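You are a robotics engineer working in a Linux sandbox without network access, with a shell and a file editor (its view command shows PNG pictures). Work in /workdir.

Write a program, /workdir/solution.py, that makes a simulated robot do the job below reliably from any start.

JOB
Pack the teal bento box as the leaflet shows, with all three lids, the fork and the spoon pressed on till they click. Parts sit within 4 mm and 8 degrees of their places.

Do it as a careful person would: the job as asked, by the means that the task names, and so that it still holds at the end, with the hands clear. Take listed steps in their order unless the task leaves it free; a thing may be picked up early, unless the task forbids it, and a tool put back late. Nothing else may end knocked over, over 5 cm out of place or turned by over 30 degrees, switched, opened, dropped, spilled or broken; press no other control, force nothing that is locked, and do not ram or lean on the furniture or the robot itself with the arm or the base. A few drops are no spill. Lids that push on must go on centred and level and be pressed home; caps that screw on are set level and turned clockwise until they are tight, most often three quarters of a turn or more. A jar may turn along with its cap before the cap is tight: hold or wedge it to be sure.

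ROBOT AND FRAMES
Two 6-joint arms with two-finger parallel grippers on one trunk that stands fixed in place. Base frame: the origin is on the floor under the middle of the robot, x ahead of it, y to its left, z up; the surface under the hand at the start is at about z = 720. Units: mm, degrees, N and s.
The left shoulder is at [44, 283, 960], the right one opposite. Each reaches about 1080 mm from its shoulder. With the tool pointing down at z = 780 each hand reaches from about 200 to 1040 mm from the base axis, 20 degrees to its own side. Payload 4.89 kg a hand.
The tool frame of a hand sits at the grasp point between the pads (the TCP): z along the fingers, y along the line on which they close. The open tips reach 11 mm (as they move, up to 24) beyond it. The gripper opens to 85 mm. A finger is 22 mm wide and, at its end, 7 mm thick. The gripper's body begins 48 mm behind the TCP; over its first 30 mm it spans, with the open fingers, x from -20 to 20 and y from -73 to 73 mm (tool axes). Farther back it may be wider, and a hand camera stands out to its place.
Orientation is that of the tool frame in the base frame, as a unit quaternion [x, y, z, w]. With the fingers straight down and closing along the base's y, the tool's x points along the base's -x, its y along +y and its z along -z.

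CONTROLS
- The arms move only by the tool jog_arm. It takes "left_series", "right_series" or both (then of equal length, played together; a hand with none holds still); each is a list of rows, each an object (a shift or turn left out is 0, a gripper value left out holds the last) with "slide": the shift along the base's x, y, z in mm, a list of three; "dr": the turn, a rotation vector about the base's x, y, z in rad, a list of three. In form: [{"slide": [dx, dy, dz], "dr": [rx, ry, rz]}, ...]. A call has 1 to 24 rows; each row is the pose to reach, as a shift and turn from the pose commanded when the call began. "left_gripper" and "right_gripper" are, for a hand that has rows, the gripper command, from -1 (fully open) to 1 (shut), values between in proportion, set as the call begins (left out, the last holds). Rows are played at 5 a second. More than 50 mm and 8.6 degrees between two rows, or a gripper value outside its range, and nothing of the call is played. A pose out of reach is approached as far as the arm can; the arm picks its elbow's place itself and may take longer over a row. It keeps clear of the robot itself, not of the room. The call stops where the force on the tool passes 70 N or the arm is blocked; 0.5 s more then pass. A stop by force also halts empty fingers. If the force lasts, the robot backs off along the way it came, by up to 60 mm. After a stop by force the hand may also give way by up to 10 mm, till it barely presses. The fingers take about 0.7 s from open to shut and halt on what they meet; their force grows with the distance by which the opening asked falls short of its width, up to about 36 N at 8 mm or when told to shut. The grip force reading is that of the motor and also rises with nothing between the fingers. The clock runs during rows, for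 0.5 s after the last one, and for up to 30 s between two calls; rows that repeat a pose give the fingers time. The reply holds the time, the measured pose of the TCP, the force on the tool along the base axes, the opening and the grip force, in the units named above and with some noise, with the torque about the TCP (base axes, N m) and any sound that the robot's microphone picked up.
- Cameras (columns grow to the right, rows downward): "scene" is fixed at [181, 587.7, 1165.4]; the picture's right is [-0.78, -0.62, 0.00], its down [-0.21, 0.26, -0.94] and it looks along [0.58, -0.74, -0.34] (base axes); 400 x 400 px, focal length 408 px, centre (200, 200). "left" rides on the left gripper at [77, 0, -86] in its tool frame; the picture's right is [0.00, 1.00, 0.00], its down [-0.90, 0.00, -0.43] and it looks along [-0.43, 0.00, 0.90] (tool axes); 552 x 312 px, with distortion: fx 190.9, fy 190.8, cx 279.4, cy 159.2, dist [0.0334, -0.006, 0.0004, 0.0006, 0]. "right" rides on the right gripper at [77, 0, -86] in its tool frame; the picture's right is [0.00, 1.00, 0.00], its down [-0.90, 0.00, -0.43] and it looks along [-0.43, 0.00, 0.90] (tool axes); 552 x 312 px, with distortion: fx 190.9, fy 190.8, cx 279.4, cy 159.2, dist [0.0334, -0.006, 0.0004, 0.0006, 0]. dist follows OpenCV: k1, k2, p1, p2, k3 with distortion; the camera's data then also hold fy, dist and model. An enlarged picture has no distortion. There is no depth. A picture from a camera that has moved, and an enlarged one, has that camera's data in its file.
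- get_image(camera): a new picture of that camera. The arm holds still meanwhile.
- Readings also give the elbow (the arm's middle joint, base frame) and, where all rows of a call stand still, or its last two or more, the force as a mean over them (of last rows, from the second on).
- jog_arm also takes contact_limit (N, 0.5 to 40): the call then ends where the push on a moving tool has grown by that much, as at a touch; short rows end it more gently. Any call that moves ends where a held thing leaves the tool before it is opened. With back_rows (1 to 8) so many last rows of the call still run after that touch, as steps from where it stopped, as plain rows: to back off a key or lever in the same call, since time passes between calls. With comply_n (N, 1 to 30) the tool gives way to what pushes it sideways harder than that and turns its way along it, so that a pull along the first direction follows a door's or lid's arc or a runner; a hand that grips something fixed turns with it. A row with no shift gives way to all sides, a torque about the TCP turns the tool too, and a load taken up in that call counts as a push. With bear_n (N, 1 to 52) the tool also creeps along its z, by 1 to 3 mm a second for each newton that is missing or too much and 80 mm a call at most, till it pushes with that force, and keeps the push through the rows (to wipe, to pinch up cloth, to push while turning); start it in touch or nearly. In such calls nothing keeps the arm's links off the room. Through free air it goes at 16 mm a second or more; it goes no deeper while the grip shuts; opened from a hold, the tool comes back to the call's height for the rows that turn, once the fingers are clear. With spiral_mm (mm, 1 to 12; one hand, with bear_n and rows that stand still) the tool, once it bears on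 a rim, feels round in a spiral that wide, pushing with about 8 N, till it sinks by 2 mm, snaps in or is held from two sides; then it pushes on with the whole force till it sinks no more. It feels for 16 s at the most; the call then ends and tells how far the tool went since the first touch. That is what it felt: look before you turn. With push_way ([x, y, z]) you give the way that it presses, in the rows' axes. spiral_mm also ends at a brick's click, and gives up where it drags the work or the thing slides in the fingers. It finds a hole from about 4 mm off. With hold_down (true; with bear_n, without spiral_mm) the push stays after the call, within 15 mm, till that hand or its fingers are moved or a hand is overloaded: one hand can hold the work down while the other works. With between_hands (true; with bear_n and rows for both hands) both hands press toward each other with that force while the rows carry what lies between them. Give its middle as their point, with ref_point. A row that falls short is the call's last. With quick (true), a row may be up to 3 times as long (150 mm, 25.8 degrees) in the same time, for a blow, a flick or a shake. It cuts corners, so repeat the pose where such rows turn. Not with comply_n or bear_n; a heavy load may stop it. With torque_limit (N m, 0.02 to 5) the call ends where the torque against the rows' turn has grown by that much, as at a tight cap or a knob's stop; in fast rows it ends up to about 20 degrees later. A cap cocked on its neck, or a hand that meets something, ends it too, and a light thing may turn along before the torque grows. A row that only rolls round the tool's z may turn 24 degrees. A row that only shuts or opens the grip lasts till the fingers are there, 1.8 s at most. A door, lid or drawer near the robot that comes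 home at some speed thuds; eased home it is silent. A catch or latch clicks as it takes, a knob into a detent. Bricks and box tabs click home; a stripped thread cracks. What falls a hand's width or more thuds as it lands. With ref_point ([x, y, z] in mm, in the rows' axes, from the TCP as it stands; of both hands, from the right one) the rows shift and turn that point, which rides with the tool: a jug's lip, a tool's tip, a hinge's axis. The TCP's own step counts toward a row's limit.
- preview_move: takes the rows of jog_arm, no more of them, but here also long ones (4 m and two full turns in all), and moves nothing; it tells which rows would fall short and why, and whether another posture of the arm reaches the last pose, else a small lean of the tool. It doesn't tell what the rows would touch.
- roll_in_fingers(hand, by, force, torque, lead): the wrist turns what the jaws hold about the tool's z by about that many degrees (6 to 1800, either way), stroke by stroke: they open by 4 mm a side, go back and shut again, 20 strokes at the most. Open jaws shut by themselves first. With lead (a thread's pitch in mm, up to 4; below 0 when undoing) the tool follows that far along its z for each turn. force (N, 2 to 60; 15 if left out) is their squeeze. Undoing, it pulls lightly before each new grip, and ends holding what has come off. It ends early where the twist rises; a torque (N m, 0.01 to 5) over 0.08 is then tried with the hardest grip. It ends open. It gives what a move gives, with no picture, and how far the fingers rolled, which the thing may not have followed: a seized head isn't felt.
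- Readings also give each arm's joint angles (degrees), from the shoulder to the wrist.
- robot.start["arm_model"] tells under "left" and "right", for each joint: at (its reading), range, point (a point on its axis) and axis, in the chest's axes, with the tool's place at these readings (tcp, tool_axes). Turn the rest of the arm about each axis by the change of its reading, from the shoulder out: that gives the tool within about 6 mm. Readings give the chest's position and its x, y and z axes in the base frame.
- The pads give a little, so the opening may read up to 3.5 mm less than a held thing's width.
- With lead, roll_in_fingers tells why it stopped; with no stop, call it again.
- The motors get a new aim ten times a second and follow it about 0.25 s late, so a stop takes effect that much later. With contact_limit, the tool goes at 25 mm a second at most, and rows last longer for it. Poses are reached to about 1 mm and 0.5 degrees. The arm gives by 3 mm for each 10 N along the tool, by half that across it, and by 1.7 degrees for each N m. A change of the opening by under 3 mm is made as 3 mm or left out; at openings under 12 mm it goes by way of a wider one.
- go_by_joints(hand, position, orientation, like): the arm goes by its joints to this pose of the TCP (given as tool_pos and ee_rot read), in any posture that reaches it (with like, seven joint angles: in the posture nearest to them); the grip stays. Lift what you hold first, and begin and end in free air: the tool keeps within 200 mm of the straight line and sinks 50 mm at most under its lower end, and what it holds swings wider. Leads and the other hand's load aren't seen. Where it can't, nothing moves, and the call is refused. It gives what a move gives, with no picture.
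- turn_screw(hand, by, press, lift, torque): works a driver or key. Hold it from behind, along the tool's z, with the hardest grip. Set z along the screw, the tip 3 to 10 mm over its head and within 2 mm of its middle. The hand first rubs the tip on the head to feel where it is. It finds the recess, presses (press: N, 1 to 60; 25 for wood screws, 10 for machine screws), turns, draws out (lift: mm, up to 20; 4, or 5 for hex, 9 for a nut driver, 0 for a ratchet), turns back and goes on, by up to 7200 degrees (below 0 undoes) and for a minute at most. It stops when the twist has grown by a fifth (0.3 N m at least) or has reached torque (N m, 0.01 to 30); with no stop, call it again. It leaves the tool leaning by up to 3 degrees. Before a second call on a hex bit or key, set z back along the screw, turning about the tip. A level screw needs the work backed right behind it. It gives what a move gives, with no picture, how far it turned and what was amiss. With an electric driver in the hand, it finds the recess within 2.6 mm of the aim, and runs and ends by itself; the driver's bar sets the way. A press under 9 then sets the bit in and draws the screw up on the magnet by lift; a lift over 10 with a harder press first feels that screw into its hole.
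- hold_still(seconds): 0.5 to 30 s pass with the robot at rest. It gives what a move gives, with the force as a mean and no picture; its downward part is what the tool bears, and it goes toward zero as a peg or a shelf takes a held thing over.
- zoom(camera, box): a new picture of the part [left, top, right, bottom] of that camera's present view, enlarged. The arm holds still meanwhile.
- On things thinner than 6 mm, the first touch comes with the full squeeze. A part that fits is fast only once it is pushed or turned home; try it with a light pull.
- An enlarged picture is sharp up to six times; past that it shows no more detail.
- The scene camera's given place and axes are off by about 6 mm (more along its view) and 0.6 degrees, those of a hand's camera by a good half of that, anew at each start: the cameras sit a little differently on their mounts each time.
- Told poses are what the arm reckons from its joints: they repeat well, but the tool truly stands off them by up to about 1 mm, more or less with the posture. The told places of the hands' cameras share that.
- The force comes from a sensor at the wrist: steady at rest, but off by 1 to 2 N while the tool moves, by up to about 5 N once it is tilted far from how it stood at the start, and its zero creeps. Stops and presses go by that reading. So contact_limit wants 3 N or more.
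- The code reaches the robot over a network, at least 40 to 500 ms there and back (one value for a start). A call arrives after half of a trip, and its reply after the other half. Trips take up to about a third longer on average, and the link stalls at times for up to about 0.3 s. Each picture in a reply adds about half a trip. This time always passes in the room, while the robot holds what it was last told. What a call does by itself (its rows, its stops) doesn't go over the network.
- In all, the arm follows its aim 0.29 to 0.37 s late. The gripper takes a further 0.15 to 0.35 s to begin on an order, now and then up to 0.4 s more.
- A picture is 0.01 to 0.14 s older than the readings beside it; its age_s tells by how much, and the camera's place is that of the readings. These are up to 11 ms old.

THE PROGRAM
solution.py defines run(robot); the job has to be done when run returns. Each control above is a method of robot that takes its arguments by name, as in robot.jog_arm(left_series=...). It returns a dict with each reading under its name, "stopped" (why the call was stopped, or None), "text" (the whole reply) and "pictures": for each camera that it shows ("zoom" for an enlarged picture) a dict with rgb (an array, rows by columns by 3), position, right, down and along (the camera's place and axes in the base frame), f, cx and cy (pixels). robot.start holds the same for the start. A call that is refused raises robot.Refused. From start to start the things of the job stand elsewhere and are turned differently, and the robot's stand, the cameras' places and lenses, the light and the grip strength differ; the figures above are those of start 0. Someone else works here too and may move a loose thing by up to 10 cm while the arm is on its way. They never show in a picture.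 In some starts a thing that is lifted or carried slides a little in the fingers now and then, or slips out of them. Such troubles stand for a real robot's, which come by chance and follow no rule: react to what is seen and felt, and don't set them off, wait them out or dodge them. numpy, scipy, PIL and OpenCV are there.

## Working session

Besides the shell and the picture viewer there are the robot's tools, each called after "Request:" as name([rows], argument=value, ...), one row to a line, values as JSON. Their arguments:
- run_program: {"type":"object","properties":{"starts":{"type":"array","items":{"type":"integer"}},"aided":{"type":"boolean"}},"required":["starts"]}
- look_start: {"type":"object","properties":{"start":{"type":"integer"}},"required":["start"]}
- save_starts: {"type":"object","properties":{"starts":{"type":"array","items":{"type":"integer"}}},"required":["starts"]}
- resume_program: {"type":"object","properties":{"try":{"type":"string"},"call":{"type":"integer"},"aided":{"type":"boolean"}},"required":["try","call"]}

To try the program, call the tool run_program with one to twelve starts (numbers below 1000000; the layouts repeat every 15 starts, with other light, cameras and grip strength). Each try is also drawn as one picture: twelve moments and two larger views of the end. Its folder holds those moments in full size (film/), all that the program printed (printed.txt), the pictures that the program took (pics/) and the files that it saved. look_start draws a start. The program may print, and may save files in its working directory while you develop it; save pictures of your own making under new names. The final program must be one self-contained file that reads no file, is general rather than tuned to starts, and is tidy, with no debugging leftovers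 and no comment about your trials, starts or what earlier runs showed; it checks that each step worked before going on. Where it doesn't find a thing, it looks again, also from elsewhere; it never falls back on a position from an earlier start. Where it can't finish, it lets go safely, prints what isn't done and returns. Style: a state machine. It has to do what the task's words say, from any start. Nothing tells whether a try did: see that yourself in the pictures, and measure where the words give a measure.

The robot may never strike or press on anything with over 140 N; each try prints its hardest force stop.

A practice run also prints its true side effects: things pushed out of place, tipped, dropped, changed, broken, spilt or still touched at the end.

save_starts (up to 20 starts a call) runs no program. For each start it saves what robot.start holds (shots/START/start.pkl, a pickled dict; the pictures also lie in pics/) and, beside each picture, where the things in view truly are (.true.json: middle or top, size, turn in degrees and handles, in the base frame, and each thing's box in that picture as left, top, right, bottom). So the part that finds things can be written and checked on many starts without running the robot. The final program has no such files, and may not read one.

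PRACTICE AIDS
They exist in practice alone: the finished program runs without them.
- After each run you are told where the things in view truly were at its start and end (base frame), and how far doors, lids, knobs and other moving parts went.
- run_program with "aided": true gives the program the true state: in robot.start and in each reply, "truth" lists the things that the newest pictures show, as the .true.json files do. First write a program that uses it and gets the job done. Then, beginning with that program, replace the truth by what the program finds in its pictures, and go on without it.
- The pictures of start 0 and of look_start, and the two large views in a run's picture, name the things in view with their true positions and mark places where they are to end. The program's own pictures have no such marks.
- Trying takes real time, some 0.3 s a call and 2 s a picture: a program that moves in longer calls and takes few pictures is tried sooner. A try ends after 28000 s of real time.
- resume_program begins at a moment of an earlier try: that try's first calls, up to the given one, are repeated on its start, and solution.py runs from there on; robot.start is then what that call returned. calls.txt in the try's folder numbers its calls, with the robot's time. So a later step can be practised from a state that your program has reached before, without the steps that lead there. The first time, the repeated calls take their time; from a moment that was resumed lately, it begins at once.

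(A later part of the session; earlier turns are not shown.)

```bash
cd /workdir; grep -nE "=====|!!|INJECT|PUSH|SLIDE|examined" runs/032_start261/log.txt | cut -c1-170 | tail -32
```

```text
182: 313 ===== tofu pot's lid try 4 R cost 8.1   w 53.6 room 14.0 tilt 0 0 [740.2  15.6 733.8]
206: 336 ===== carrot cup try 1 R cost 6.7   w 47.5 room 14.0 tilt 9 8 [762.3 193.2 750.8]
213: 344   INJECT carrot cup f 0.78 [ 933.6 -179.8  806.1] box [37.  -0.3 77.1]
214: 345   !! Blocked('injected: the held thing left the tool')
223: 378   examined carrot cup judge [ 933.4 -179.   751.1] lean 0 TRUE yellow carrot cup [934.0, -179.0, 751.0] 0 25.0
228: 386 ===== broccoli cup try 1 R cost 8.0   w 47.5 room 14.0 tilt 15 16 [880.9  74.7 747. ]
235: 395   INJECT broccoli cup f 0.01 [881.1  75.8 777.1] box [-16.1 256.4  48.1]
236: 396   !! Blocked('injected: the held thing left the tool')
245: 426   examined broccoli cup judge [882.5  76.  746.3] lean 0 TRUE green broccoli cup [883.0, 76.0, 747.0] 0 -74.0
251: 436 ===== broccoli cup try 3 R cost 8.1   w 47.5 room 14.0 tilt 16 16 [881.6  75.5 746.2]
267: 452 ===== back wrap try 1 R cost 5.6   w 42 room 14.0 tilt 8 8 [ 701.6 -138.1  742. ]
275: 460   INJECT wrap f 0.09 [ 701.2 -137.5  771.1] box [-195.8   43.1   42.1]
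276: 461   !! Blocked('injected: the held thing left the tool')
285: 495   examined wrap judge [ 703.6 -140.   741.8] lean 0 TRUE pinwheel wrap [704.0, -140.0, 742.0] 0 -90.0
290: 503 ===== back wrap try 3 R cost 5.6   w 42 room 13.7 tilt 8 8 [ 703.6 -140.   741.8]
307: 518 ===== front wrap try 1 R cost 4.8   w 42 room 14.0 tilt 9 8 [892.7 -11.3 742.6]
326: 536 ===== back wrap's pick try 1 R cost 11.6   w 12.7 room 14.0 tilt 56 34 [752.6 103.6 736.5]
348: 564   examined pick judge [ 918.  -319.5  735.4] lean 90 TRUE red food pick [918.0, -319.0, 735.0] 88 115.0
351: 564 ===== front wrap's pick try 2 R cost 25.6 staged  w 35 room 4.9 tilt 8 1 [ 918.  -319.5  735.4]
367: 579 ===== front wrap's pick try 3 R cost 11.8   w 12.7 room 14.0 tilt 56 34 [719.2   5.1 735.4]
372: 583   INJECT pick f 0.02 [719.1   4.7 774.4] box [-178.1  185.3   45.4]
373: 584   !! Blocked('injected: the held thing left the tool')
381: 613   examined pick judge [682.4 -17.  726.5] lean 90 TRUE red food pick [682.0, -17.0, 726.0] 88 -7.0
388: 625 ===== front wrap's pick try 5 L cost 25.4 staged  w 35 room 5.6 tilt 16 2 [682.4 -17.  726.5]
394: 630   !! Blocked('the fingers did not get hold of the pick')
401: 662   examined pick judge [686.1 -26.1 726.5] lean 90 TRUE red food pick [686.0, -26.0, 726.0] 88 12.0
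409: 672   PUSH pick R cost 1.3 way [-33.7 -19.6   0. ] from [685.5 -27.2 726.4] tilt 8
416: 687   examined pick survey [665.8 -37.9 726.5] lean 90 TRUE red food pick [933.0, -106.0, 755.0] 0 111.0
421: 713   examined pick survey [1055.2 -329.   789.1] lean 0 TRUE purple pot lid [936.0, -255.0, 760.0] 0 44.0
428: 759   examined pick survey [ 814.6 -153.9  759.1] lean 0 TRUE red food pick [933.0, -106.0, 755.0] 0 111.0
435: 804   examined pick survey [ 812.5 -151.9  759.1] lean 0 TRUE red food pick [933.0, -106.0, 755.0] 0 111.0
442: 850   examined pick survey [ 814.6 -153.9  759.1] lean 0 TRUE red food pick [933.0, -106.0, 755.0] 0 111.0
```

```bash
cd /workdir; sed -n 116,128p runs/032_start239/log.txt | cut -c1-190; echo ...; sed -n 211,250p runs/032_start239/log.txt | cut -c1-190; echo; sed -n 381,421p runs/032_start261/log.txt | cut -c1-190
```

```text
 211 ===== tofu pot try 1 L cost 11.6   w 47 room 4.8 tilt 23 24 [940.5 293.4 737.2]
 211 sight
 216      fit#115 measure [69, 70] m 0 0 0 0 0 *0 sh 0.76 [940.5 293.4 719.9] lean 0.0 d [ 1.7 -0.2 -3.2] rot [-0.7 -7.   0. ]
 216      believable tofu pot False m 0.00 share 0.00
 216 survey
 234   found [('tofu p', 1007, 300, 734)]
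 234 examine
 244      search#2 [79, 80, 81, 82] m 0.98 fit#164
 244   cpu 6s
 244   examined tofu pot judge [1006.4  299.7  734.1] lean 0 TRUE tofu spread pot [1006.0, 299.0, 734.0] 0 -15.0
 244   judged tofu pot [431.3 -13.    0. ] False -> choose
 244 make_room
 244   cpu 5s
...
 373   !! Blocked('injected: the held thing left the tool')
 373 recover
 376   -> survey tofu pot
 376 survey
 394   found [('tofu p', 972, 292, 735)]
 394 examine
 404      search#8 [135, 136, 137, 138] m 0.98 fit#458
 404   cpu 6s
 404   examined tofu pot judge [972.7 291.5 734.1] lean 0 TRUE tofu spread pot [972.0, 291.0, 734.0] 0 30.0
 404   judged tofu pot [406. -13.   0.] False -> choose
 404 inspect
 412   box [ 0. -0.  0.] rot [-0.  0. -0.]
 412   undone ['tofu pot', "pepper pot's lid", "tofu pot's lid"]
 412   judged tofu pot [406. -13.   0.] False -> choose
 412 make_room
 412   cpu 5s
 412   -> survey tofu pot
 412 survey
 431   found [('tofu p', 972, 291, 734)]
 431 examine
 442      search#9 [151, 152, 153, 154] m 0.98 fit#499
 442   cpu 6s
 442   examined tofu pot judge [972.7 291.5 734.1] lean 0 TRUE tofu spread pot [972.0, 291.0, 734.0] 0 30.0
 442   judged tofu pot [406. -13.   0.] False -> choose
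 442 make_room
 442   -> survey tofu pot
 442 survey
 460   found [('tofu p', 972, 291, 734)]
 460 examine
 470      search#10 [163, 164, 165, 166] m 0.98 fit#572
 470   cpu 6s
 470   examined tofu pot judge [972.8 291.6 734.1] lean 0 TRUE tofu spread pot [972.0, 291.0, 734.0] 0 30.0
 470   judged tofu pot [406.2 -13.    0. ] False -> choose
 470 make_room
 470   cpu 5s
 470   -> survey tofu pot
 470 survey
 489   found [('tofu p', 973, 291, 734)]

 613   examined pick judge [682.4 -17.  726.5] lean 90 TRUE red food pick [682.0, -17.0, 726.0] 88 -7.0
 613   judged pick [198.  -28.4  90. ] False -> choose
 613 inspect
 623   box [ 0.4 -1.1 -0. ] rot [-0.   0.  -0.2]
 623   undone ["front wrap's pick", 'big lid', 'ice pack']
 623   judged pick [198.  -28.4  90. ] False -> choose
 625   cpu 7s
 625 ===== front wrap's pick try 5 L cost 25.4 staged  w 35 room 5.6 tilt 16 2 [682.4 -17.  726.5]
 625 grasp
 627      l {'contact_limit': 6} [676.9 -15.9 746.2] F [-0.1 -1.   0. ] w 45.1 0.1 
 628      l {} [676.9 -15.8 746.2] F [ 0.8 -1.  -0.2] w 25.2 0.1 stopped in row 2 : the held thing left the tool
 629      l {} [676.9 -15.8 746.2] F [ 0.8 -1.  -0.5] w 25.2 0.1 
 630      l {} [676.9 -15.8 746.2] F [ 0.6 -0.8 -0.6] w 40.3 0.0 
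 630   !! Blocked('the fingers did not get hold of the pick')
 630 recover
 632   -> survey pick
 632 survey
 652   found [('pick', 686, -27, 728)]
 652 examine
 662      search#8 [208, 209, 210, 211] m 0.97 fit#554
 662   examined pick judge [686.1 -26.1 726.5] lean 90 TRUE red food pick [686.0, -26.0, 726.0] 88 12.0
 662   judged pick [190.7 -28.4  90. ] False -> choose
 662 inspect
 672   box [ 0.4 -1.1 -0. ] rot [-0.   0.  -0.2]
 672   undone ["front wrap's pick", 'big lid', 'ice pack']
 672   judged pick [190.7 -28.4  90. ] False -> choose
 672   cpu 8s
 672 make_room
 672   PUSH pick R cost 1.3 way [-33.7 -19.6   0. ] from [685.5 -27.2 726.4] tilt 8
 672   -> push pick
 672 push
 675      r {'contact_limit': 6} [712.4  -7.3 754. ] F [-0.3 -0.1  2.2] w 0.0 27.6 stopped in row 12 : 
 676      r {'contact_limit': 8} [678.5 -26.7 753.8] F [-0.4  0.   0.4] w 0.0 30.0 heard: thud, thud
 678 examine
 687      search#9 [216, 217, 218, 219] None
 687   examined pick survey [665.8 -37.9 726.5] lean 90 TRUE red food pick [933.0, -106.0, 755.0] 0 111.0
 687 survey
 705   found [('pick', 1055, -329, 789)]
 705 examine
 713      search#10 [228, 229, 230, 231] None
 713   examined pick survey [1055.2 -329.   789.1] lean 0 TRUE purple pot lid [936.0, -255.0, 760.0] 0 44.0
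```

View /workdir/runs/032_start261/film.png

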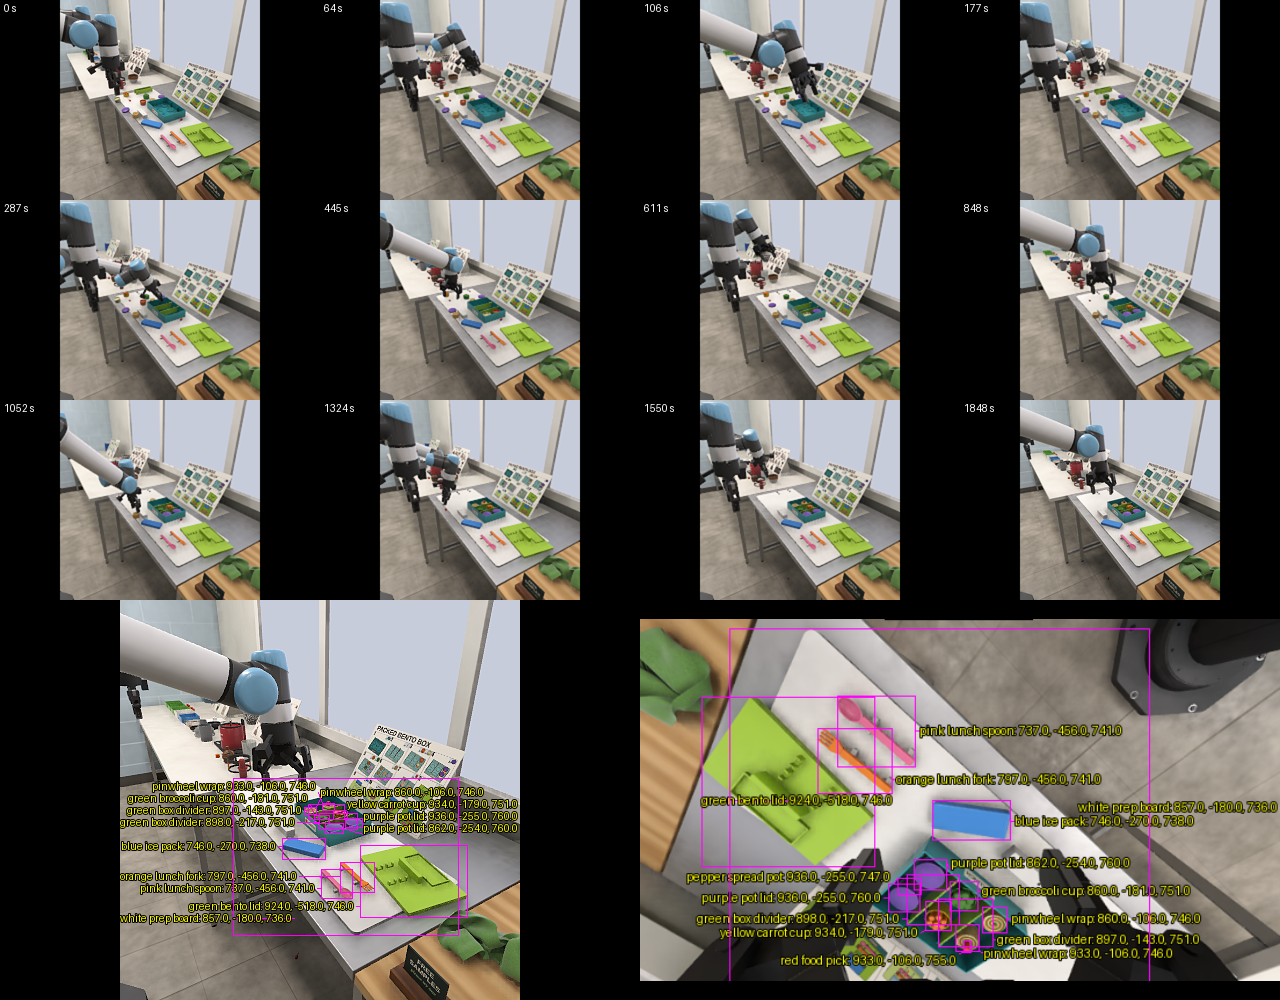

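```bash
cd /workdir; cat src/e_plan.py
```

```text
# ---------------------------------------------------------------------------------------------
# Planning
# ---------------------------------------------------------------------------------------------

HOVER = 45.0
AMPLE_ROOM = 14.0
# How much wider than a thing the jaws stand at the least, to take it, to let it go and to pass it on.
TAKING_GAP, LEAVING_GAP, PASSING_GAP = 5.0, 3.5, 16.0
# A push begins this far from a thing, at need over its edge, and goes on for so many steps of this length.
RUN_UPS, PUSH_COUNTS, PUSH_STEP = (18, 11, 6, 1, -6), (2, 4, 6, 9), 7.0
# It is made with the shut fingers, or with one of the open ones.
PUSH_OPENINGS = (0, 44)
# The leaflet leans back behind the board. It is kept clear of as if it were a stair with these heights.
LEAFLET_STEPS = (-9, 20, 45, 65, 80, 100, 130, 180, 240, 300)


class Prism:
    """The space under a convex body."""

    def __init__(self, body):
        corners = cv2.convexHull(body[:, :2].astype(np.float32))
        corners = cv2.approxPolyDP(corners, 0.2, True)[:, 0].astype(float)
        normals = unit(np.roll(corners, -1, axis=0) - corners)[:, ::-1] * (1, -1)
        self.normals = normals * np.sign(normals[0] @ (corners[0] - corners.mean(axis=0)))
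        self.offsets = np.sum(self.normals * corners, axis=1)
        self.low, self.high, self.top = corners.min(axis=0), corners.max(axis=0), body[:, 2].max()

    def near(self, balls, reach):
        """The numbers of the balls that come within `reach` of it from the side, and their distances."""
        x, y, _, radius = balls.T
        reach = reach + radius
        index = np.flatnonzero((x > self.low[0] - reach) & (x < self.high[0] + reach)
                               & (y > self.low[1] - reach) & (y < self.high[1] + reach))
        return index, (balls[index, :2] @ self.normals.T - self.offsets).max(axis=1) - radius[index]


class Terrain:
    """All that stands on and around the table."""

    def __init__(self, board, box, things):
        self.board = board
        ground = [block((-1500, 1500), (-1500, 1500), (TABLE_Z - BOARD_Z,)), block(*BOARD, (0,))]
        neighbours = [block((-400, 600), (side * 520, side * 1200), (120,)) for side in (1, -1)]
        leaflet = [apply(shift(x=157) @ turn("z", about), block((0.55 * low, 400), (-255, 255), (high,)))
                   for low, high in zip(LEAFLET_STEPS, LEAFLET_STEPS[1:]) for about in (7, -7)]
        bodies = [apply(board, body) for body in ground + neighbours + leaflet + fixtures()]
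        bodies += [apply(box, body) for body in box_solids()] + [body for thing in things for body in thing.bodies()]
        self.prisms = [Prism(body) for body in bodies]

    def room(self, balls, ample=AMPLE_ROOM):
        """How far each ball (x, y, z, radius) is, sideways, from all that reaches up to it."""
        flat = balls.reshape(-1, 4)
        order = np.argsort(flat[:, 2] - flat[:, 3])
        flat = np.asfortranarray(flat[order])
        bottoms, room = flat[:, 2] - flat[:, 3], np.full(len(flat), ample)
        for prism in self.prisms:
            index, gaps = prism.near(flat[:np.searchsorted(bottoms, prism.top + 0.5)], ample)
            room[order[index]] = np.minimum(room[order[index]], gaps)
        return room.reshape(balls.shape[:-1])

    def lift_for(self, balls, room):
        """How far the balls must rise to pass over all that lies within `room` of them."""
        flat = np.asfortranarray(balls.reshape(-1, 4))
        lift = -np.inf
        for prism in self.prisms:
            index, gaps = prism.near(flat, room)
            close = flat[index[gaps < room]]
            lift = max(lift, np.max(prism.top - close[:, 2] + close[:, 3], initial=-np.inf))
        return lift

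    def height(self, points):
        """The height of the highest thing under or over each point."""
        flat = np.asfortranarray(np.insert(points.reshape(-1, 3), 3, 0, axis=1))
        heights = np.full(len(flat), -np.inf)
        for prism in self.prisms:
            index, gaps = prism.near(flat, 0.0)
            heights[index[gaps < 0]] = np.maximum(heights[index[gaps < 0]], prism.top)
        return heights.reshape(points.shape[:-1])

    def sunk(self, level):
        """How far a level that must be the board's was measured too low."""
        depth = self.board[2, 3] - level
        return depth if 0 < depth < 4 else 0.0

    def shows(self, points, eye):
        """Which points can be seen from the eye."""
        rays = points[:, None] + np.arange(2, 120, 2.0)[:, None] * unit(eye - points)[:, None]
        return self.room(np.insert(rays + 2 * UP, 3, 0, axis=2), 1.0).min(axis=1) > 0.5


@cache
def jaw_pose(width, low, top, tilt):
    """The tool pose, tilted about y, whose pads reach down to `low` and meet the faces at x = 0."""
    pose = turn("y", tilt) @ DOWN
    pose[2, 3] = low - apply(pose, block((-11, 11), (0,), (tip_of(width),)))[:, 2].min()
    pad = apply(pose, block(np.linspace(-11, 11, 23), (0,), tip_of(width) - np.arange(0, 36)))
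    pose[0, 3] = -pad[pad[:, 2] <= top, 0].mean()
    return pose


@cache
def tools_for(kind, hold):
    """The tool poses of a hold in the frame that the thing rests in, and what each costs."""
    axis = shift(z=hold.width / 2)
    options = [(shift(station) @ axis @ turn("x", roll) @ inverse(axis) @ turn("z", about) @ shift(*offset)
                @ jaw_pose(hold.width, hold.low, hold.top, tilt),
                hold.cost + math.hypot(station - hold.stations[0], offset[0]) / min(kind.radius / 6, 15))
               for station, roll, about, offset, tilt in product(hold.stations, hold.rolls, hold.turns, hold.offsets, hold.tilts)]
    return [np.array(column) for column in zip(*options)]


def rate_poses(side, poses, opening, terrain):
    """For each tool pose: what it costs to go down to it with the jaws so open, and the room around them."""
    _, first, back = np.unique(np.round(poses.reshape(-1, 16) + 1e-4, 2) + 0.0, axis=0, return_index=True,
                               return_inverse=True)
    poses = poses[first]
    reach = np.minimum(spare_reach(side, poses), spare_reach(side, shift(z=HOVER) @ poses))
    roll = np.abs(roll_of(side, poses))
    tilt = tilt_of(poses)
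    able = (reach > 5) & (roll < ROLL_LIMIT) & (tilt < 62)
    rooms = np.zeros(len(poses))
    rooms[able] = terrain.room(robot_balls(side, poses[able], jaw_opening(opening))).min(axis=1)
    costs = 18 / np.maximum(rooms + 0.3, 0.3) + (tilt / 22) ** 2 + np.maximum(35 - reach, 0) / 10 + (roll / 170) ** 2
    return np.where(rooms > 0.2, costs, np.inf)[back.ravel()], rooms[back.ravel()]


@dataclass
class Move:
    """One hand's way of taking a thing and bringing it to `place`.

    That is its seat, unless it is `staged` on a free spot or passed to the other hand's `onward` move.
    """
    cost: float
    side: int
    grasp: np.ndarray
    width: float
    room: float
    place: np.ndarray
    sink: float = 0.0
    staged: bool = False
    onward: "Move" = None


def cheapest(moves):
    return min(filter(None, moves), key=lambda move: move.cost, default=None)


def under_slanting(kind, pose, frame):
    """The frame of a thing that rests on one long edge, rolled level and set under it."""
    level = frame @ turn("x", -math.degrees(math.atan2(frame[2, 1], frame[2, 2])))
    points = apply(inverse(level) @ pose, kind.points)
    return level @ shift(0, points[:, 1].mean(), points[:, 2].min())


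def takings(kind, pose, side, terrain):
    """For each hold of the thing, the moves by which the hand can take it from the pose or leave it there."""
    rest, frame = resting_frame(kind, pose)
    frames = [frame]
    if kind is DIVIDER and rest.pose[2, 2] < 0.5 and abs(frame[2, 1]) > 0.17:
        frames.append(under_slanting(kind, pose, frame))
    for (makeshift, frame), (rank, hold) in product(enumerate(frames), enumerate(rest.holds)):
        tools, base = tools_for(kind, hold)
        tools = shift(z=terrain.sunk(frame[2, 3])) @ frame @ tools
        costs, rooms = rate_poses(side, tools, hold.width + TAKING_GAP, terrain)
        moves = [Move(cost + 4 * rank + 12 * makeshift, side, grasp, hold.width, room, pose, hold.sink)
                 for cost, grasp, room in zip(costs + base, inverse(pose) @ tools, rooms) if cost < np.inf]
        if moves:
            yield moves


def taking_cost(kind, pose, terrain):
    """What the easiest way to take the thing costs."""
    moves = cheapest(move for side in (1, -1) for moves in takings(kind, pose, side, terrain) for move in moves)
    return moves.cost if moves else np.inf


def plan_setting(moves, places, terrain):
    """The best of the moves, all by one hand and one hold, to end at one of the places; or None."""
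    tools = np.array(places)[:, None] @ np.array([move.grasp for move in moves])
    costs = rate_poses(moves[0].side, tools.reshape(-1, 4, 4), moves[0].width + LEAVING_GAP, terrain)[0]
    costs = costs.reshape(len(places), -1) + [move.cost for move in moves]
    where, which = np.unravel_index(np.argmin(costs), costs.shape)
    return replace(moves[which], cost=costs.min(), place=places[where]) if costs.min() < np.inf else None


def plan_direct(kind, pose, places, terrain):
    """The best single move of a thing from its pose to one of the places, or None."""
    return cheapest(plan_setting(moves, places, terrain) for side in (1, -1) for moves in takings(kind, pose, side, terrain))


def plan_slide(thing, place, terrain):
    """The best move that takes hold of the thing and slides it to a place close by, or None."""
    return cheapest(replace(move, place=place) for side in (1, -1) for moves in takings(thing.kind, thing.pose, side, terrain)
                    for move in moves if spare_reach(side, shift(z=HOVER) @ place @ move.grasp) > 10)


def hands_clear(first, second):
    """Whether the grippers of two moves keep apart, each also while it is open and drawn back."""
    def balls(move, opening, backs):
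        own = gripper_balls(round(jaw_opening(move.width + opening)))[::2]
        return np.vstack([np.column_stack([apply(move.grasp @ shift(z=-back), own[:, :3]), own[:, 3]]) for back in backs])

    for backs in ((0,), (30, 60)):
        for moving, still in ((first, second), (second, first)):
            one, other = balls(moving, PASSING_GAP, backs), balls(still, 0, (0,))
            if np.min(cdist(one[:, :3], other[:, :3]) - one[:, 3:] - other[:, 3]) < 9:
                return False
    return True


def plan_meeting(kind, first, second, terrain):
    """The first move, ending in front of the box with both hands leaning alike toward the thing; or None."""
    down, apart = unit(first.grasp[:3, 2] + second.grasp[:3, 2]), unit(first.grasp[:3, 2] - second.grasp[:3, 2])
    axes = np.array([first.side * np.cross(apart, down), -first.side * apart, -down])
    middle = shift(*-(first.grasp + second.grasp)[:3, 3] / 2)
    options = list(product((0, 60, -60), (70, 100, 130, 160), (0, 15, -15, 30, -30)))
    poses = np.array([shift(terrain.board[0, 3] - 140, y, BOARD_Z + z) @ turn("z", about) @ pose_of(rotation=axes) @ middle
                      for y, z, about in options])
    costs = sum(rate_poses(move.side, poses @ move.grasp, move.width + PASSING_GAP, terrain)[0] for move in (first, second))
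    costs += [z / 30 + abs(about) / 10 for _, z, about in options]
    costs[[terrain.lift_for(np.insert(apply(pose, kind.skin), 3, 0, axis=1), 15.0) > -15 for pose in poses]] = np.inf
    if costs.min() == np.inf:
        return None
    return replace(first, cost=first.cost + second.cost + costs.min() / 2, place=poses[np.argmin(costs)], onward=second)


def plan_passed(kind, pose, place, terrain):
    """The best move in which one hand takes the thing and the other takes it over and sets it down, or None."""
    moves = []
    for side in (1, -1):
        firsts, seconds = sum(takings(kind, pose, side, terrain), []), sum(takings(kind, place, -side, terrain), [])
        if firsts and seconds:
            cosines = np.array([move.grasp[:3, 2] for move in firsts]) @ np.array([move.grasp[:3, 2] for move in seconds]).T
            costs = np.add.outer([move.cost for move in firsts], [move.cost for move in seconds])
            fitting = np.argwhere((cosines > -0.45) & (cosines < 0.55))
            pairs = ((firsts[one], seconds[other]) for one, other in fitting[np.argsort(costs[tuple(fitting.T)])[:5000]])
            moves += [plan_meeting(kind, *pair, terrain) for pair in islice((pair for pair in pairs if hands_clear(*pair)), 4)]
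    return cheapest(moves)


@cache
def fingertips(turns, rolls=(0,), opening=0):
    """Tool poses, turned, tilted and rolled, in which the tips of the shut fingers, or of one finger, stand on the origin."""
    half, middle = (3.5, opening / 2 + 3.5) if opening else (7, 0)
    return np.array([shift(z=half * abs(math.sin(math.radians(roll)))) @ turn("z", about) @ turn("x", roll)
                     @ jaw_pose(opening, 0, 0.2, tilt) @ shift(y=middle) for about, tilt, roll in product(turns, TILTS[:9], rolls)])


def plan_press(spot, side, terrain):
    """The best tool pose to bear on the spot with the shut fingers, or None."""
    tools = shift(*spot) @ fingertips(ANY_WAY)
    costs = rate_poses(side, shift(z=1) @ tools, 0, terrain)[0]
    return tools[np.argmin(costs)] if costs.min() < np.inf else None


def room_around(kind, poses, terrain):
    """How far each point of the thing is from the neighbours, in each of the poses."""
    points = kind.skin @ np.swapaxes(poses[..., :3, :3], -1, -2) + poses[..., None, :3, 3]
    points[..., 2] = np.maximum(points[..., 2], points[..., 2].min() + 6)
    return terrain.room(np.insert(points, 3, 1, axis=-1), 45.0)


def pushed(kind, pose, contact, step, terrain):
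    """The poses that a thing slides through while a point of it is pushed on step by step, and the room around them.

    It swings as it goes, unless a neighbour keeps it straight.
    """
    spread = np.var(apply(pose, kind.skin)[:, :2], axis=0).sum()
    swinging, straight = [pose], [shift(*(number * step)) @ pose for number in range(max(PUSH_COUNTS) + 1)]
    for number in range(max(PUSH_COUNTS)):
        point = contact + number * step
        arm = (point - apply(swinging[-1], kind.middle)) * (1, 1, 0)
        about = spin(np.cross(arm, step) / (spread + arm @ arm))
        swinging.append(pose_of(point + step, about) @ shift(*-point) @ swinging[-1])
    poses = np.array([swinging, straight])
    rooms = room_around(kind, poses, terrain)
    kept = int(np.sum(rooms[0, :5] < 0) > np.sum(rooms[1, :5] < 0) + 4)
    return poses[kept], rooms[kept]


def plan_stroke(frame, length, terrain, crowded):
    """The best hand, opening and tool pose to come down at the frame, in the crowded terrain, and go on along its x."""
    strokes = []
    for side, opening in product((1, -1), PUSH_OPENINGS):
        tools, costs = frame @ fingertips((0, 90, 180, 270), (0, 12, -12, 24, -24), opening), 0
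        for along in np.linspace(0, length, 5):
            if len(tools):
                moved = shift(*(along * frame[:3, 0])) @ tools
                costs = np.maximum(costs, rate_poses(side, moved, opening, terrain if along else crowded)[0])
                tools, costs = tools[costs < 40], costs[costs < 40]
        strokes += [(cost + opening / 8, side, opening, tool) for cost, tool in zip(costs, tools)]
    return min(strokes, key=lambda stroke: stroke[0])[1:] if strokes else None


def plan_push(kind, pose, run_up, terrain, crowded, chance):
    """The best move in which the fingers push the thing into the open, or None. They begin clear of all that is `crowded`.

    It costs what it will then cost to take the thing. By `chance` it is not the same move each time.
    """
    points = apply(pose, kind.skin)
    points[:, 2] += terrain.sunk(points[:, 2].min())
    rim = points[ConvexHull(points[:, :2]).vertices]
    low, high = points[:, 2].min(), points[:, 2].max()
    options = []
    for (contact, outward), about in product(zip(*walk(rim, rim[:, :2], kind.radius / 6)), ANY_WAY):
        frame = shift(*contact[:2]) @ turn("z", heading(terrain.board) + about) @ shift(-run_up)
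        if outward @ frame[:2, 0] > -0.9:
            continue
        ground = max(low, terrain.height(apply(frame, block((-3, 3), (-6, 6), (0,)))).max())
        if ground > high - max(2, (high - low) / 6):
            continue
        poses, rooms = pushed(kind, pose, contact, PUSH_STEP * frame[:3, 0], terrain)
        overlaps = np.maximum.accumulate(np.sum(rooms < 0, axis=1))
        ends = (inverse(terrain.board) @ poses @ shift(*kind.middle))[:, :2, 3]
        astray = np.abs(ends - np.clip(ends, *np.transpose(BOARD))).max(axis=1)
        swings = np.array([np.linalg.norm(turn_between(pose, one)) for one in poses])
        gains = (rooms.mean(axis=1) + np.percentile(rooms, 75, axis=1)) / 2 - astray / 4 - 6 * swings ** 2
        level = ground + min((high - ground) / 4, 4) if run_up > 9 else max(ground + 0.7, (low + high) / 2)
        options += [(gains[count] + chance.normal(0, 0.7), shift(z=level) @ frame, count, poses[count])
                    for count in PUSH_COUNTS if overlaps[count] <= overlaps[0] + 2 and astray[count] <= max(astray[0], 25)]
    moves = []
    for _, frame, count, end in sorted(options, key=lambda option: -option[0])[:60]:
        length = max(run_up - 7, 0) + count * PUSH_STEP
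        stroke = len(moves) < 12 and plan_stroke(frame, length, terrain, crowded)
        if stroke:
            side, opening, tool = stroke
            moves.append(Move(taking_cost(kind, end, terrain), side, inverse(pose) @ tool, opening, high - frame[2, 3],
                              shift(*(length * frame[:3, 0])) @ pose, 5 * (high - frame[2, 3] < 6)))
    return min(moves, key=lambda move: round(min(move.cost, 60) / 3), default=None)


def staging_places(kind, pose, terrain):
    """Poses on free spots of the board in which the thing lies as it does in the given pose."""
    lopsided = kind.turns is not ROUND or 10 < lean(pose) < 170
    rests = [turn("z", about) @ kind.settled(pose) for about in (range(0, 360, 45) if lopsided else (0,))]
    (front, back), (right, left) = BOARD
    edge = min(kind.radius + 10, 65)
    grid = block(np.arange(front + edge, back - edge, 12), np.arange(right + edge, left - edge, 12), (0,))
    grid = apply(terrain.board, grid[np.any(np.abs(grid[:, :2]) > OPEN_BOX.points[:, :2].max(axis=0) + edge, axis=1)])
    places = []
    for rest in rests:
        footprint = np.unique((apply(rest, kind.shell) * (1, 1, 0)).round(1), axis=0)
        room = terrain.room(np.insert(grid[:, None] + footprint + 10 * UP, 3, 8, axis=2), 30.0).min(axis=1)
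        for _ in range(3 if lopsided else 6):
            if room.max() > 0:
                spot = grid[np.argmax(room - 0.005 * np.abs(grid[:, 1]))]
                places.append(shift(*spot) @ rest)
                room[np.linalg.norm(grid - spot, axis=1) < 90] = 0
    return places


def alike(kind, places):
    return [place @ turn("z", about) for place in places for about in kind.turns]


def plan_staged(kind, pose, spots, terrain):
    """The best move of a thing to one of the free spots, where it is let go as low as the fingers allow; or None."""
    for height in (0, 3, 6, 11):
        move = cheapest(plan_direct(kind, pose, alike(kind, [shift(z=height) @ spot]), terrain) for spot in spots)
        if move:
            return replace(move, staged=True)
    return None


def plan_aside(kind, pose, terrain):
    """The best move of a thing to any free spot, where it lies as it does now; or None."""
    spots = [spot for spot in staging_places(kind, resting_frame(kind, pose)[0].pose, terrain) if distance(spot, pose) > 60]
    return plan_staged(kind, pose, spots[::1 + len(spots) // 9], terrain)


def plan_tipped(kind, pose, terrain):
    """The best move that lays a round thing where it can be stood up, or a lid so that it topples upright; or None."""
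    spots = [spot for spot in staging_places(kind, turn("y", 72) if kind is POT_LID else LYING, terrain) if kind is POT_LID
             or plan_direct(kind, spot, alike(kind, [shift(*spot[:2, 3], terrain.board[2, 3])]), terrain)]
    return plan_staged(kind, pose, spots[::1 + len(spots) // 12], terrain)


def plan_move(kind, pose, place, terrain):
    """The best next move toward the place, or None.

    It goes straight there or by way of a free spot. Failing that, a round thing that is not upright
    is tipped, and any other thing is passed from hand to hand.
    """
    moves = [plan_direct(kind, pose, alike(kind, [place]), terrain)]
    if moves[0] and moves[0].cost < 15:
        return moves[0]
    spots = [] if kind is DIVIDER else staging_places(kind, kind.rests[0].pose, terrain)
    onward = [(plan_direct(kind, spot, alike(kind, [place]), terrain), spot) for spot in spots]
    onward = sorted((pair for pair in onward if pair[0]), key=lambda pair: pair[0].cost)[:10]
    for second, spot in onward:
        first = plan_staged(kind, pose, [spot], terrain)
        if first:
            costs = sorted([first.cost, second.cost])
            moves.append(replace(first, cost=costs[1] + 0.2 * costs[0] + 4 + first.place[2, 3] - spot[2, 3]))
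    if any(moves):
        return cheapest(moves)
    if kind.turns is not ROUND:
        return plan_passed(kind, pose, place, terrain)
    return plan_tipped(kind, pose, terrain) if lean(pose) > (125 if kind is PICK else 45) else None
```

```bash
cd /workdir; grep -n "BOARD =\|TABLE_Z\b.*=" src/*.py; sed -n 1,330p src/h_task.py
```

```text
src/d_parts.py:7:TABLE_Z, BOARD_Z = 720.0, 729.0
src/d_parts.py:8:BOARD = (-205, 125), (-420, 420)


# ---------------------------------------------------------------------------------------------
# The job
# ---------------------------------------------------------------------------------------------

@dataclass(eq=False)
class Step:
    """One part's place, given in the frame of the box or of the part of the `base` step.

    The part meets its seat `entry` mm above its place, and the jaws let go of it `short` mm above
    it. If it is then too high or has yet to click, the shut fingers press on its `spot` with `force`.
    """
    name: str
    kind: Kind
    offset: np.ndarray
    entry: float
    base: "Step" = None
    short: float = 0.0
    spot: tuple = None
    force: float = 15.0
    clicks: bool = False
    thing: Thing = None
    clicked: bool = False
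    tries: int = 0
    fumbles: int = 0
    misses: int = 0
    pushes: int = 0


def leaflet_steps():
    """The steps in the leaflet's order. The back of the box is +x, and its left is +y."""
    def seated(name, kind, x, y):
        return Step(name, kind, shift(x * SEAT_X, y * SEAT_Y, FLOOR), 5)

    dividers = [Step(name + " divider", DIVIDER, shift(0, y * SLOT_Y, FLOOR), 36, spot=(0, 0, 36))
                for name, y in (("right", -1), ("left", 1))]
    pots = [seated("pepper pot", PEPPER_POT, 1, -1), seated("tofu pot", TOFU_POT, -1, -1)]
    lids = [Step(one.name + "'s lid", POT_LID, shift(z=22), 6.5, one, 0, (0, 0, 9.5), 35, True) for one in pots]
    cups = [seated("carrot cup", CARROT_CUP, 1, 0), seated("broccoli cup", BROCCOLI_CUP, -1, 0)]
    wraps = [seated("back wrap", WRAP, 1, 1), seated("front wrap", WRAP, -1, 1)]
    picks = [Step(one.name + "'s pick", PICK, shift(z=4.2), 21, one, 8, (0, 0, 35), 5) for one in wraps]
    lid = Step("big lid", BIG_LID, shift(z=42.7) @ turn("z", 90), 5.5, None, 0, (0, 0, 35), 38, True)
    ice = Step("ice pack", ICE_PACK, shift(0, -TRAY_Y, 11), 6, lid)
    cutlery = [Step(kind.name, kind, shift(-1, y, 15), 10, lid, 0, (14, 0, 9.2), 35, True)
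               for kind, y in ((FORK, FORK_Y), (SPOON, SPOON_Y))]
    return dividers + pots + lids + cups + wraps + picks + [lid, ice] + cutlery


SEARCH_ORDER = (BIG_LID, ICE_PACK, POT_LID, SPOON, CARROT_CUP, BROCCOLI_CUP, FORK, PEPPER_POT, TOFU_POT, DIVIDER,
                WRAP, PICK)
SURVEY_TARGETS = ((70, 110), (50, 340), (-160, 340), (-160, 110))
SURVEY_EYES = ((0, 0, 390), (-120, 60, 330), (40, -110, 330), (-60, -40, 460))
# Where a part that does not enter its seat is tried next: along the pads, and the way they close.
RETRY_SHIFTS = ((0, 0), (0, 0), (0, 1.2), (0, -1.2), (1.3, 0.5), (-1.3, -0.5), (-0.5, 2.2), (0.5, -2.2))
PICK_RETRY_SHIFTS = ((0, 0), (1.5, 0), (-1.5, 0), (0, 1.3), (0, -1.3))
# From this cost on a part counts as hemmed in.
HARD = 20
# How far from its place the box may be slid for a while.
SLIDES = (25, 45, 70)
MOST_TRIES, MOST_SETBACKS, MOST_SLIDES, MOST_TROUBLES = 24, 9, 10, 60


class Packer:
    """The state machine. Each state is a method that returns the next state, or None at the end.

    choose, plan, sight, grasp, carry, set_down, release, check, judge and press put one part in its place.
    survey, examine, make_room, push, slide_box, hand_over, put_aside and recover deal with parts gone astray.
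    inspect looks over the box before it is shut, at the end and whenever something has been `upset`.
    """

    def __init__(self, robot):
        self.robot = robot
        self.hands = {side: Hand(robot, name) for side, name in ((1, "left"), (-1, "right"))}
        self.hand = self.hands[-1]
        self.steps, self.things = leaflet_steps(), []
        self.blanks = {kind: [] for kind in SEARCH_ORDER}
        self.box = self.step = self.thing = self.move = self.examined = None
        self.surveys = self.troubles = self.setbacks = self.misses = self.presses = self.slides = 0
        self.inspected = self.upset = False
        self.chance = np.random.default_rng(0)

    def run(self):
        state = self.seek_box
        while state is not None and self.troubles < MOST_TROUBLES + 5:
            try:
                state = state()
            except Exception as trouble:
                print("Trouble:", trouble)
                self.troubles += 1
                state = self.recover
            for hand in self.hands.values():
                if hand.heard_click and self.step:
                    self.step.clicked = True
                hand.heard_click = False
        undone = [step.name for step in self.steps if step.thing is None]
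        print("Not done: " + ", ".join(undone) if undone else "The box is packed.")

    # What the states share

    def terrain(self, *without):
        return Terrain(self.hand.board, self.box, [thing for thing in self.things if thing not in without])

    def others_than(self, thing):
        return [other for other in self.things if other is not thing and not other.vague]

    def next_step(self):
        return next((step for step in self.steps if step.thing is None), None)

    def home_of(self, step):
        return (step.base.thing.pose if step.base else self.box) @ step.offset

    def levels(self):
        """The heights that loose things rest on: the table, the board and the cutlery rests."""
        return [self.hand.board[2, 3] + level for level in (TABLE_Z - BOARD_Z, 0, 8)]

    def over_box(self, thing):
        return bool(np.all(np.abs(apply(inverse(self.box), thing.middle)[:2]) < (85, 120)))

    def retry_shifts(self):
        return PICK_RETRY_SHIFTS if self.thing.kind is PICK else RETRY_SHIFTS

    def wanted(self):
        """The parts to be moved next: those that lie loose in or on the box, else those that the step calls for."""
        loose = [thing for thing in self.things if not thing.packed]
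        return [thing for thing in loose if self.over_box(thing)] or [thing for thing in loose if thing.kind is self.step.kind]

    def box_top(self):
        """The big lid once it is on, else the box itself."""
        return next((thing for thing in self.things if thing.packed and thing.kind is BIG_LID), Thing(OPEN_BOX, self.box))

    def box_astray(self):
        return apart(self.box, self.hand.board) > 15

    def box_stands_at(self, pose):
        """Takes the box to stand at the pose, and what is packed to have gone along with it."""
        pose = shift(*pose[:2, 3], self.box[2, 3]) @ turn("z", heading(pose))
        change, self.box = pose @ inverse(self.box), pose
        for thing in self.things:
            if thing.packed:
                thing.pose = change @ thing.pose
        return change

    def follow_box(self, views):
        """Finds out whether the box has been pushed, and returns the change. Once it is shut, its lid tells."""
        lid = self.box_top()
        if lid.kind is OPEN_BOX:
            return self.box_stands_at(measure_box(self.box, views))
        found = fit(BIG_LID.outline, lid.pose, views, (8, 8, 0, 0, 0, 4), 8)
        return self.box_stands_at(found.pose @ inverse(lid.pose) @ self.box if found.match > 0.55 else self.box)

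    def follow(self, thing, views):
        """Finds out whether a loose thing has been nudged."""
        terrain = self.terrain(thing, self.thing)
        found = fit(thing.kind.outline, thing.pose, views, (10, 10, 0, 0, 0, 10), 12, terrain)
        if found.match > 0.6 and found.shown > 0.5:
            thing.pose = found.pose

    def errors_of(self, thing, step):
        """How far the thing is beside and above the step's place, and how far it is turned from it."""
        home = self.home_of(step)
        off = apply(inverse(home), thing.middle) - thing.kind.middle
        turned = min(np.linalg.norm(turn_between(pose, thing.pose)) for pose in alike(thing.kind, [home]))
        return math.hypot(*off[:2]), off[2], lean(thing.pose) if thing.kind.turns is ROUND else math.degrees(turned)

    def unpack(self, thing):
        """Counts the thing, and what sits on it, as loose again and in need of a new look."""
        for step in self.steps:
            if step.thing and (step.thing is thing or step.base and step.base.thing is None):
                step.thing.packed, step.thing.vague, step.thing = False, True, None

    def park(self, hand):
        home = shift(430, 450 * hand.side, 1030) @ DOWN
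        if distance(hand.pose, home) > 20:
            hand.travel(home, self.terrain())

    def reckon_for(self, hand):
        """Makes that hand the working one, and tells all poses as its joints would."""
        change, self.hand = hand.board @ inverse(self.hand.board), hand
        self.box = change @ self.box
        for thing in self.things:
            thing.pose = change @ thing.pose
        for move in filter(None, (self.move, self.move and self.move.onward)):
            move.place = change @ move.place

    def use(self, side):
        """Goes on with that side's hand, the other being out of its way."""
        self.park(self.hands[-side])
        self.reckon_for(self.hands[side])

    def look_over(self, tool, points, terrain, opening=None, sides=(1, 0)):
        """Pictures of the points from over the tool pose (0) and from a little to its side (1)."""
        hand, views = self.hand, []
        inward = np.sign(tool[:3, 1] @ (SHOULDER * (1, hand.side, 1) - tool[:3, 3]))
        away = (50 * inward * tool[:3, 1] - 25 * tool[:3, 0]) * (1, 1, 0) + 20 * UP
        for share in sides:
            over = hand.above(shift(*(share * away)) @ tool, terrain, opening or hand.width)
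            hand.travel(over if hand.held else hand.drawn_back(over, points), terrain, opening)
            views.append(hand.look_at(np.vstack([points, apply(hand.pose, hand.load)])))
        return views

    def look_around(self, spot, radius):
        """Pictures from four sides of all within the radius of the spot, by an empty hand."""
        self.use(-self.hand.side if self.hand.held else 1 if spot[1] > -40 else -1)
        terrain, views = self.terrain(), []
        for x, y in ((-1, -1), (-1, 1), (1, 1), (1, -1)):
            self.hand.peer(spot + (165 + radius / 2) * np.array([0.3 * x, 0.3 * y, 1]), spot, terrain)
            views.append(self.hand.look_at(spot + np.vstack([circle(radius, -15), circle(radius, 15)])))
        return views

    def begin(self, thing, move):
        """Takes a planned move in hand."""
        self.thing, self.move, thing.vague = thing, move, False
        self.setbacks = self.misses = self.presses = 0
        self.use(move.side)
        return self.grasp if thing is self.examined else self.sight

    # Getting to know the table

    def seek_box(self):
        for hand in self.hands.values():
            hand.slide(shift(430, 450 * hand.side, 1030) @ DOWN, 40, opening=FULLY_OPEN)
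        for x, y in product((640, 520, 740), (-80, 150, -300)):
            self.hand.slide(self.hand.within_reach(shift(x, y, 1080) @ DOWN, 20), 40)
            box = find_box(self.hand.picture(60, 60, 500, 309))
            if box is not None:
                self.box = self.hands[1].board = self.hands[-1].board = box
                return self.calibrate_cameras
        print("The teal box is not in sight.")
        return None

    def calibrate_cameras(self):
        for side in (-1, 1):
            self.use(side)
            hand, terrain, views = self.hand, self.terrain(), []
            for (x, y, z), roll, opening in (((-90, 0, 290), 0, 85), ((0, 90, 300), -80, 70), ((-60, 30, 420), 0, 55),
                                             ((-40, -60, 290), 80, 40), ((30, 20, 330), 155, 25)):
                hand.peer(self.box[:3, 3] + (x, y * side, z), self.box[:3, 3] + 40 * UP, terrain, roll * side, opening)
                views.append(hand.picture(130, 80, 430, 250))
            mount, found = calibrate(views, self.box)
            if found.match < 0.6:
                raise Blocked("the box's outline does not fit the pictures")
            hand.mount, hand.board, self.box = mount, found.pose, found.pose
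        return self.survey

    def survey(self):
        """Looks over the whole table for the loose parts, each time from other places."""
        views = []
        for side in (self.hand.side, -self.hand.side):
            self.use(side)
            hand, terrain = self.hand, self.terrain()
            for x, y in SURVEY_TARGETS:
                target = apply(hand.board, (x, y * side, 0))
                hand.peer(target + np.multiply(SURVEY_EYES[self.surveys % len(SURVEY_EYES)], (1, side, 1)), target, terrain)
                views.append(hand.picture(135, 78, 425, 242))
        self.follow_box(views)
        known = [thing for thing in self.others_than(None) if thing.packed or still_there(thing, views, self.terrain(thing))]
        table = TableMap(views, self.hand.board, self.box, known)
        needed = [step.kind for step in self.steps]
        for kind in SEARCH_ORDER:
            if table.count(kind) < needed.count(kind):
                table.find(kind, needed.count(kind) - table.count(kind))
        for kind in SEARCH_ORDER:
            if table.count(kind) < needed.count(kind) and not table.guess(kind, self.blanks[kind]):
                self.blanks[kind].clear()
        for thing in table.things if self.surveys else ():
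            same = [old for old in self.things if old.kind is thing.kind and np.linalg.norm(old.middle - thing.middle) < 7]
            thing.pose, thing.vague = (same[0].pose, same[0].vague) if same else (thing.pose, True)
        self.things, self.surveys = table.things, self.surveys + 1
        return self.choose

    def examine(self):
        """Finds out how a part lies that has been moved or has fallen."""
        thing = self.thing
        views = self.look_around(thing.middle, thing.kind.radius + 35)
        others = self.others_than(thing)
        for other in others:
            if not other.packed and np.linalg.norm(other.middle - thing.middle) < thing.kind.radius + 35:
                self.follow(other, views)
        views = [without_lookalikes(view, thing.kind, others, True) for view in views]
        homes = [self.home_of(self.step)] if thing.kind is self.step.kind else []
        hints = [home for home in homes if np.linalg.norm(apply(home, thing.kind.middle) - thing.middle) < 25]
        found = search_pose(thing.kind, thing.middle, views, Terrain(self.hand.board, self.box, others), self.levels(), hints)
        if found is None:
            self.blanks[thing.kind].append(thing.middle)
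            self.things.remove(thing)
            return self.survey
        thing.pose, thing.vague, thing.afar, self.examined, self.presses = found.pose, False, False, thing, 0
        return self.judge

    def inspect(self):
        """Makes sure that what has been packed is still in its place, and the box too, unless it hems a part in there."""
        views = self.look_around(self.box[:3, 3] + 35 * UP, 135)
        self.follow_box(views)
        for step in self.steps:
            if step.thing and not still_there(step.thing, views, self.terrain(step.thing)):
                self.unpack(step.thing)
        self.inspected, self.upset = True, False
        home = self.hand.board
        if self.box_astray() and not any(
                thing.vague or self.cost_with_box_at(home, thing) > self.cost_with_box_at(self.box, thing) + 3
                for thing in self.beside_box(home, 45)) and self.plan_box(home):
            return self.slide_box
        pending = self.step and self.step is self.next_step() and self.examined and self.examined is self.thing
        return self.judge if pending else self.choose

    def realign(self):
        """Has the free hand see whether a part that did not enter its seat has pushed the box."""
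        views = self.look_around(self.box[:3, 3] + 35 * UP, 135)
        self.move.place = self.follow_box(views) @ self.move.place
        self.use(self.move.side)
        return self.carry

    # Packing one part

    def choose(self):
        """Takes the next step in hand, and sees to it that all is known that it needs."""
        step = self.step = self.next_step()
        if step is None:
            return self.finish if self.inspected else self.inspect
        if step.tries >= MOST_TRIES or self.troubles >= MOST_TROUBLES:
            return self.finish
        wanted = self.wanted()
        self.thing = max(wanted, key=lambda thing: (thing.vague, thing.kind is step.kind), default=None)
        due = self.upset or not self.inspected and (step.kind is BIG_LID or self.box_astray())
        if wanted and not self.thing.vague and due:
            return self.inspect
        step.tries += 1
        return self.survey if not wanted else self.examine if self.thing.vague else self.plan
```

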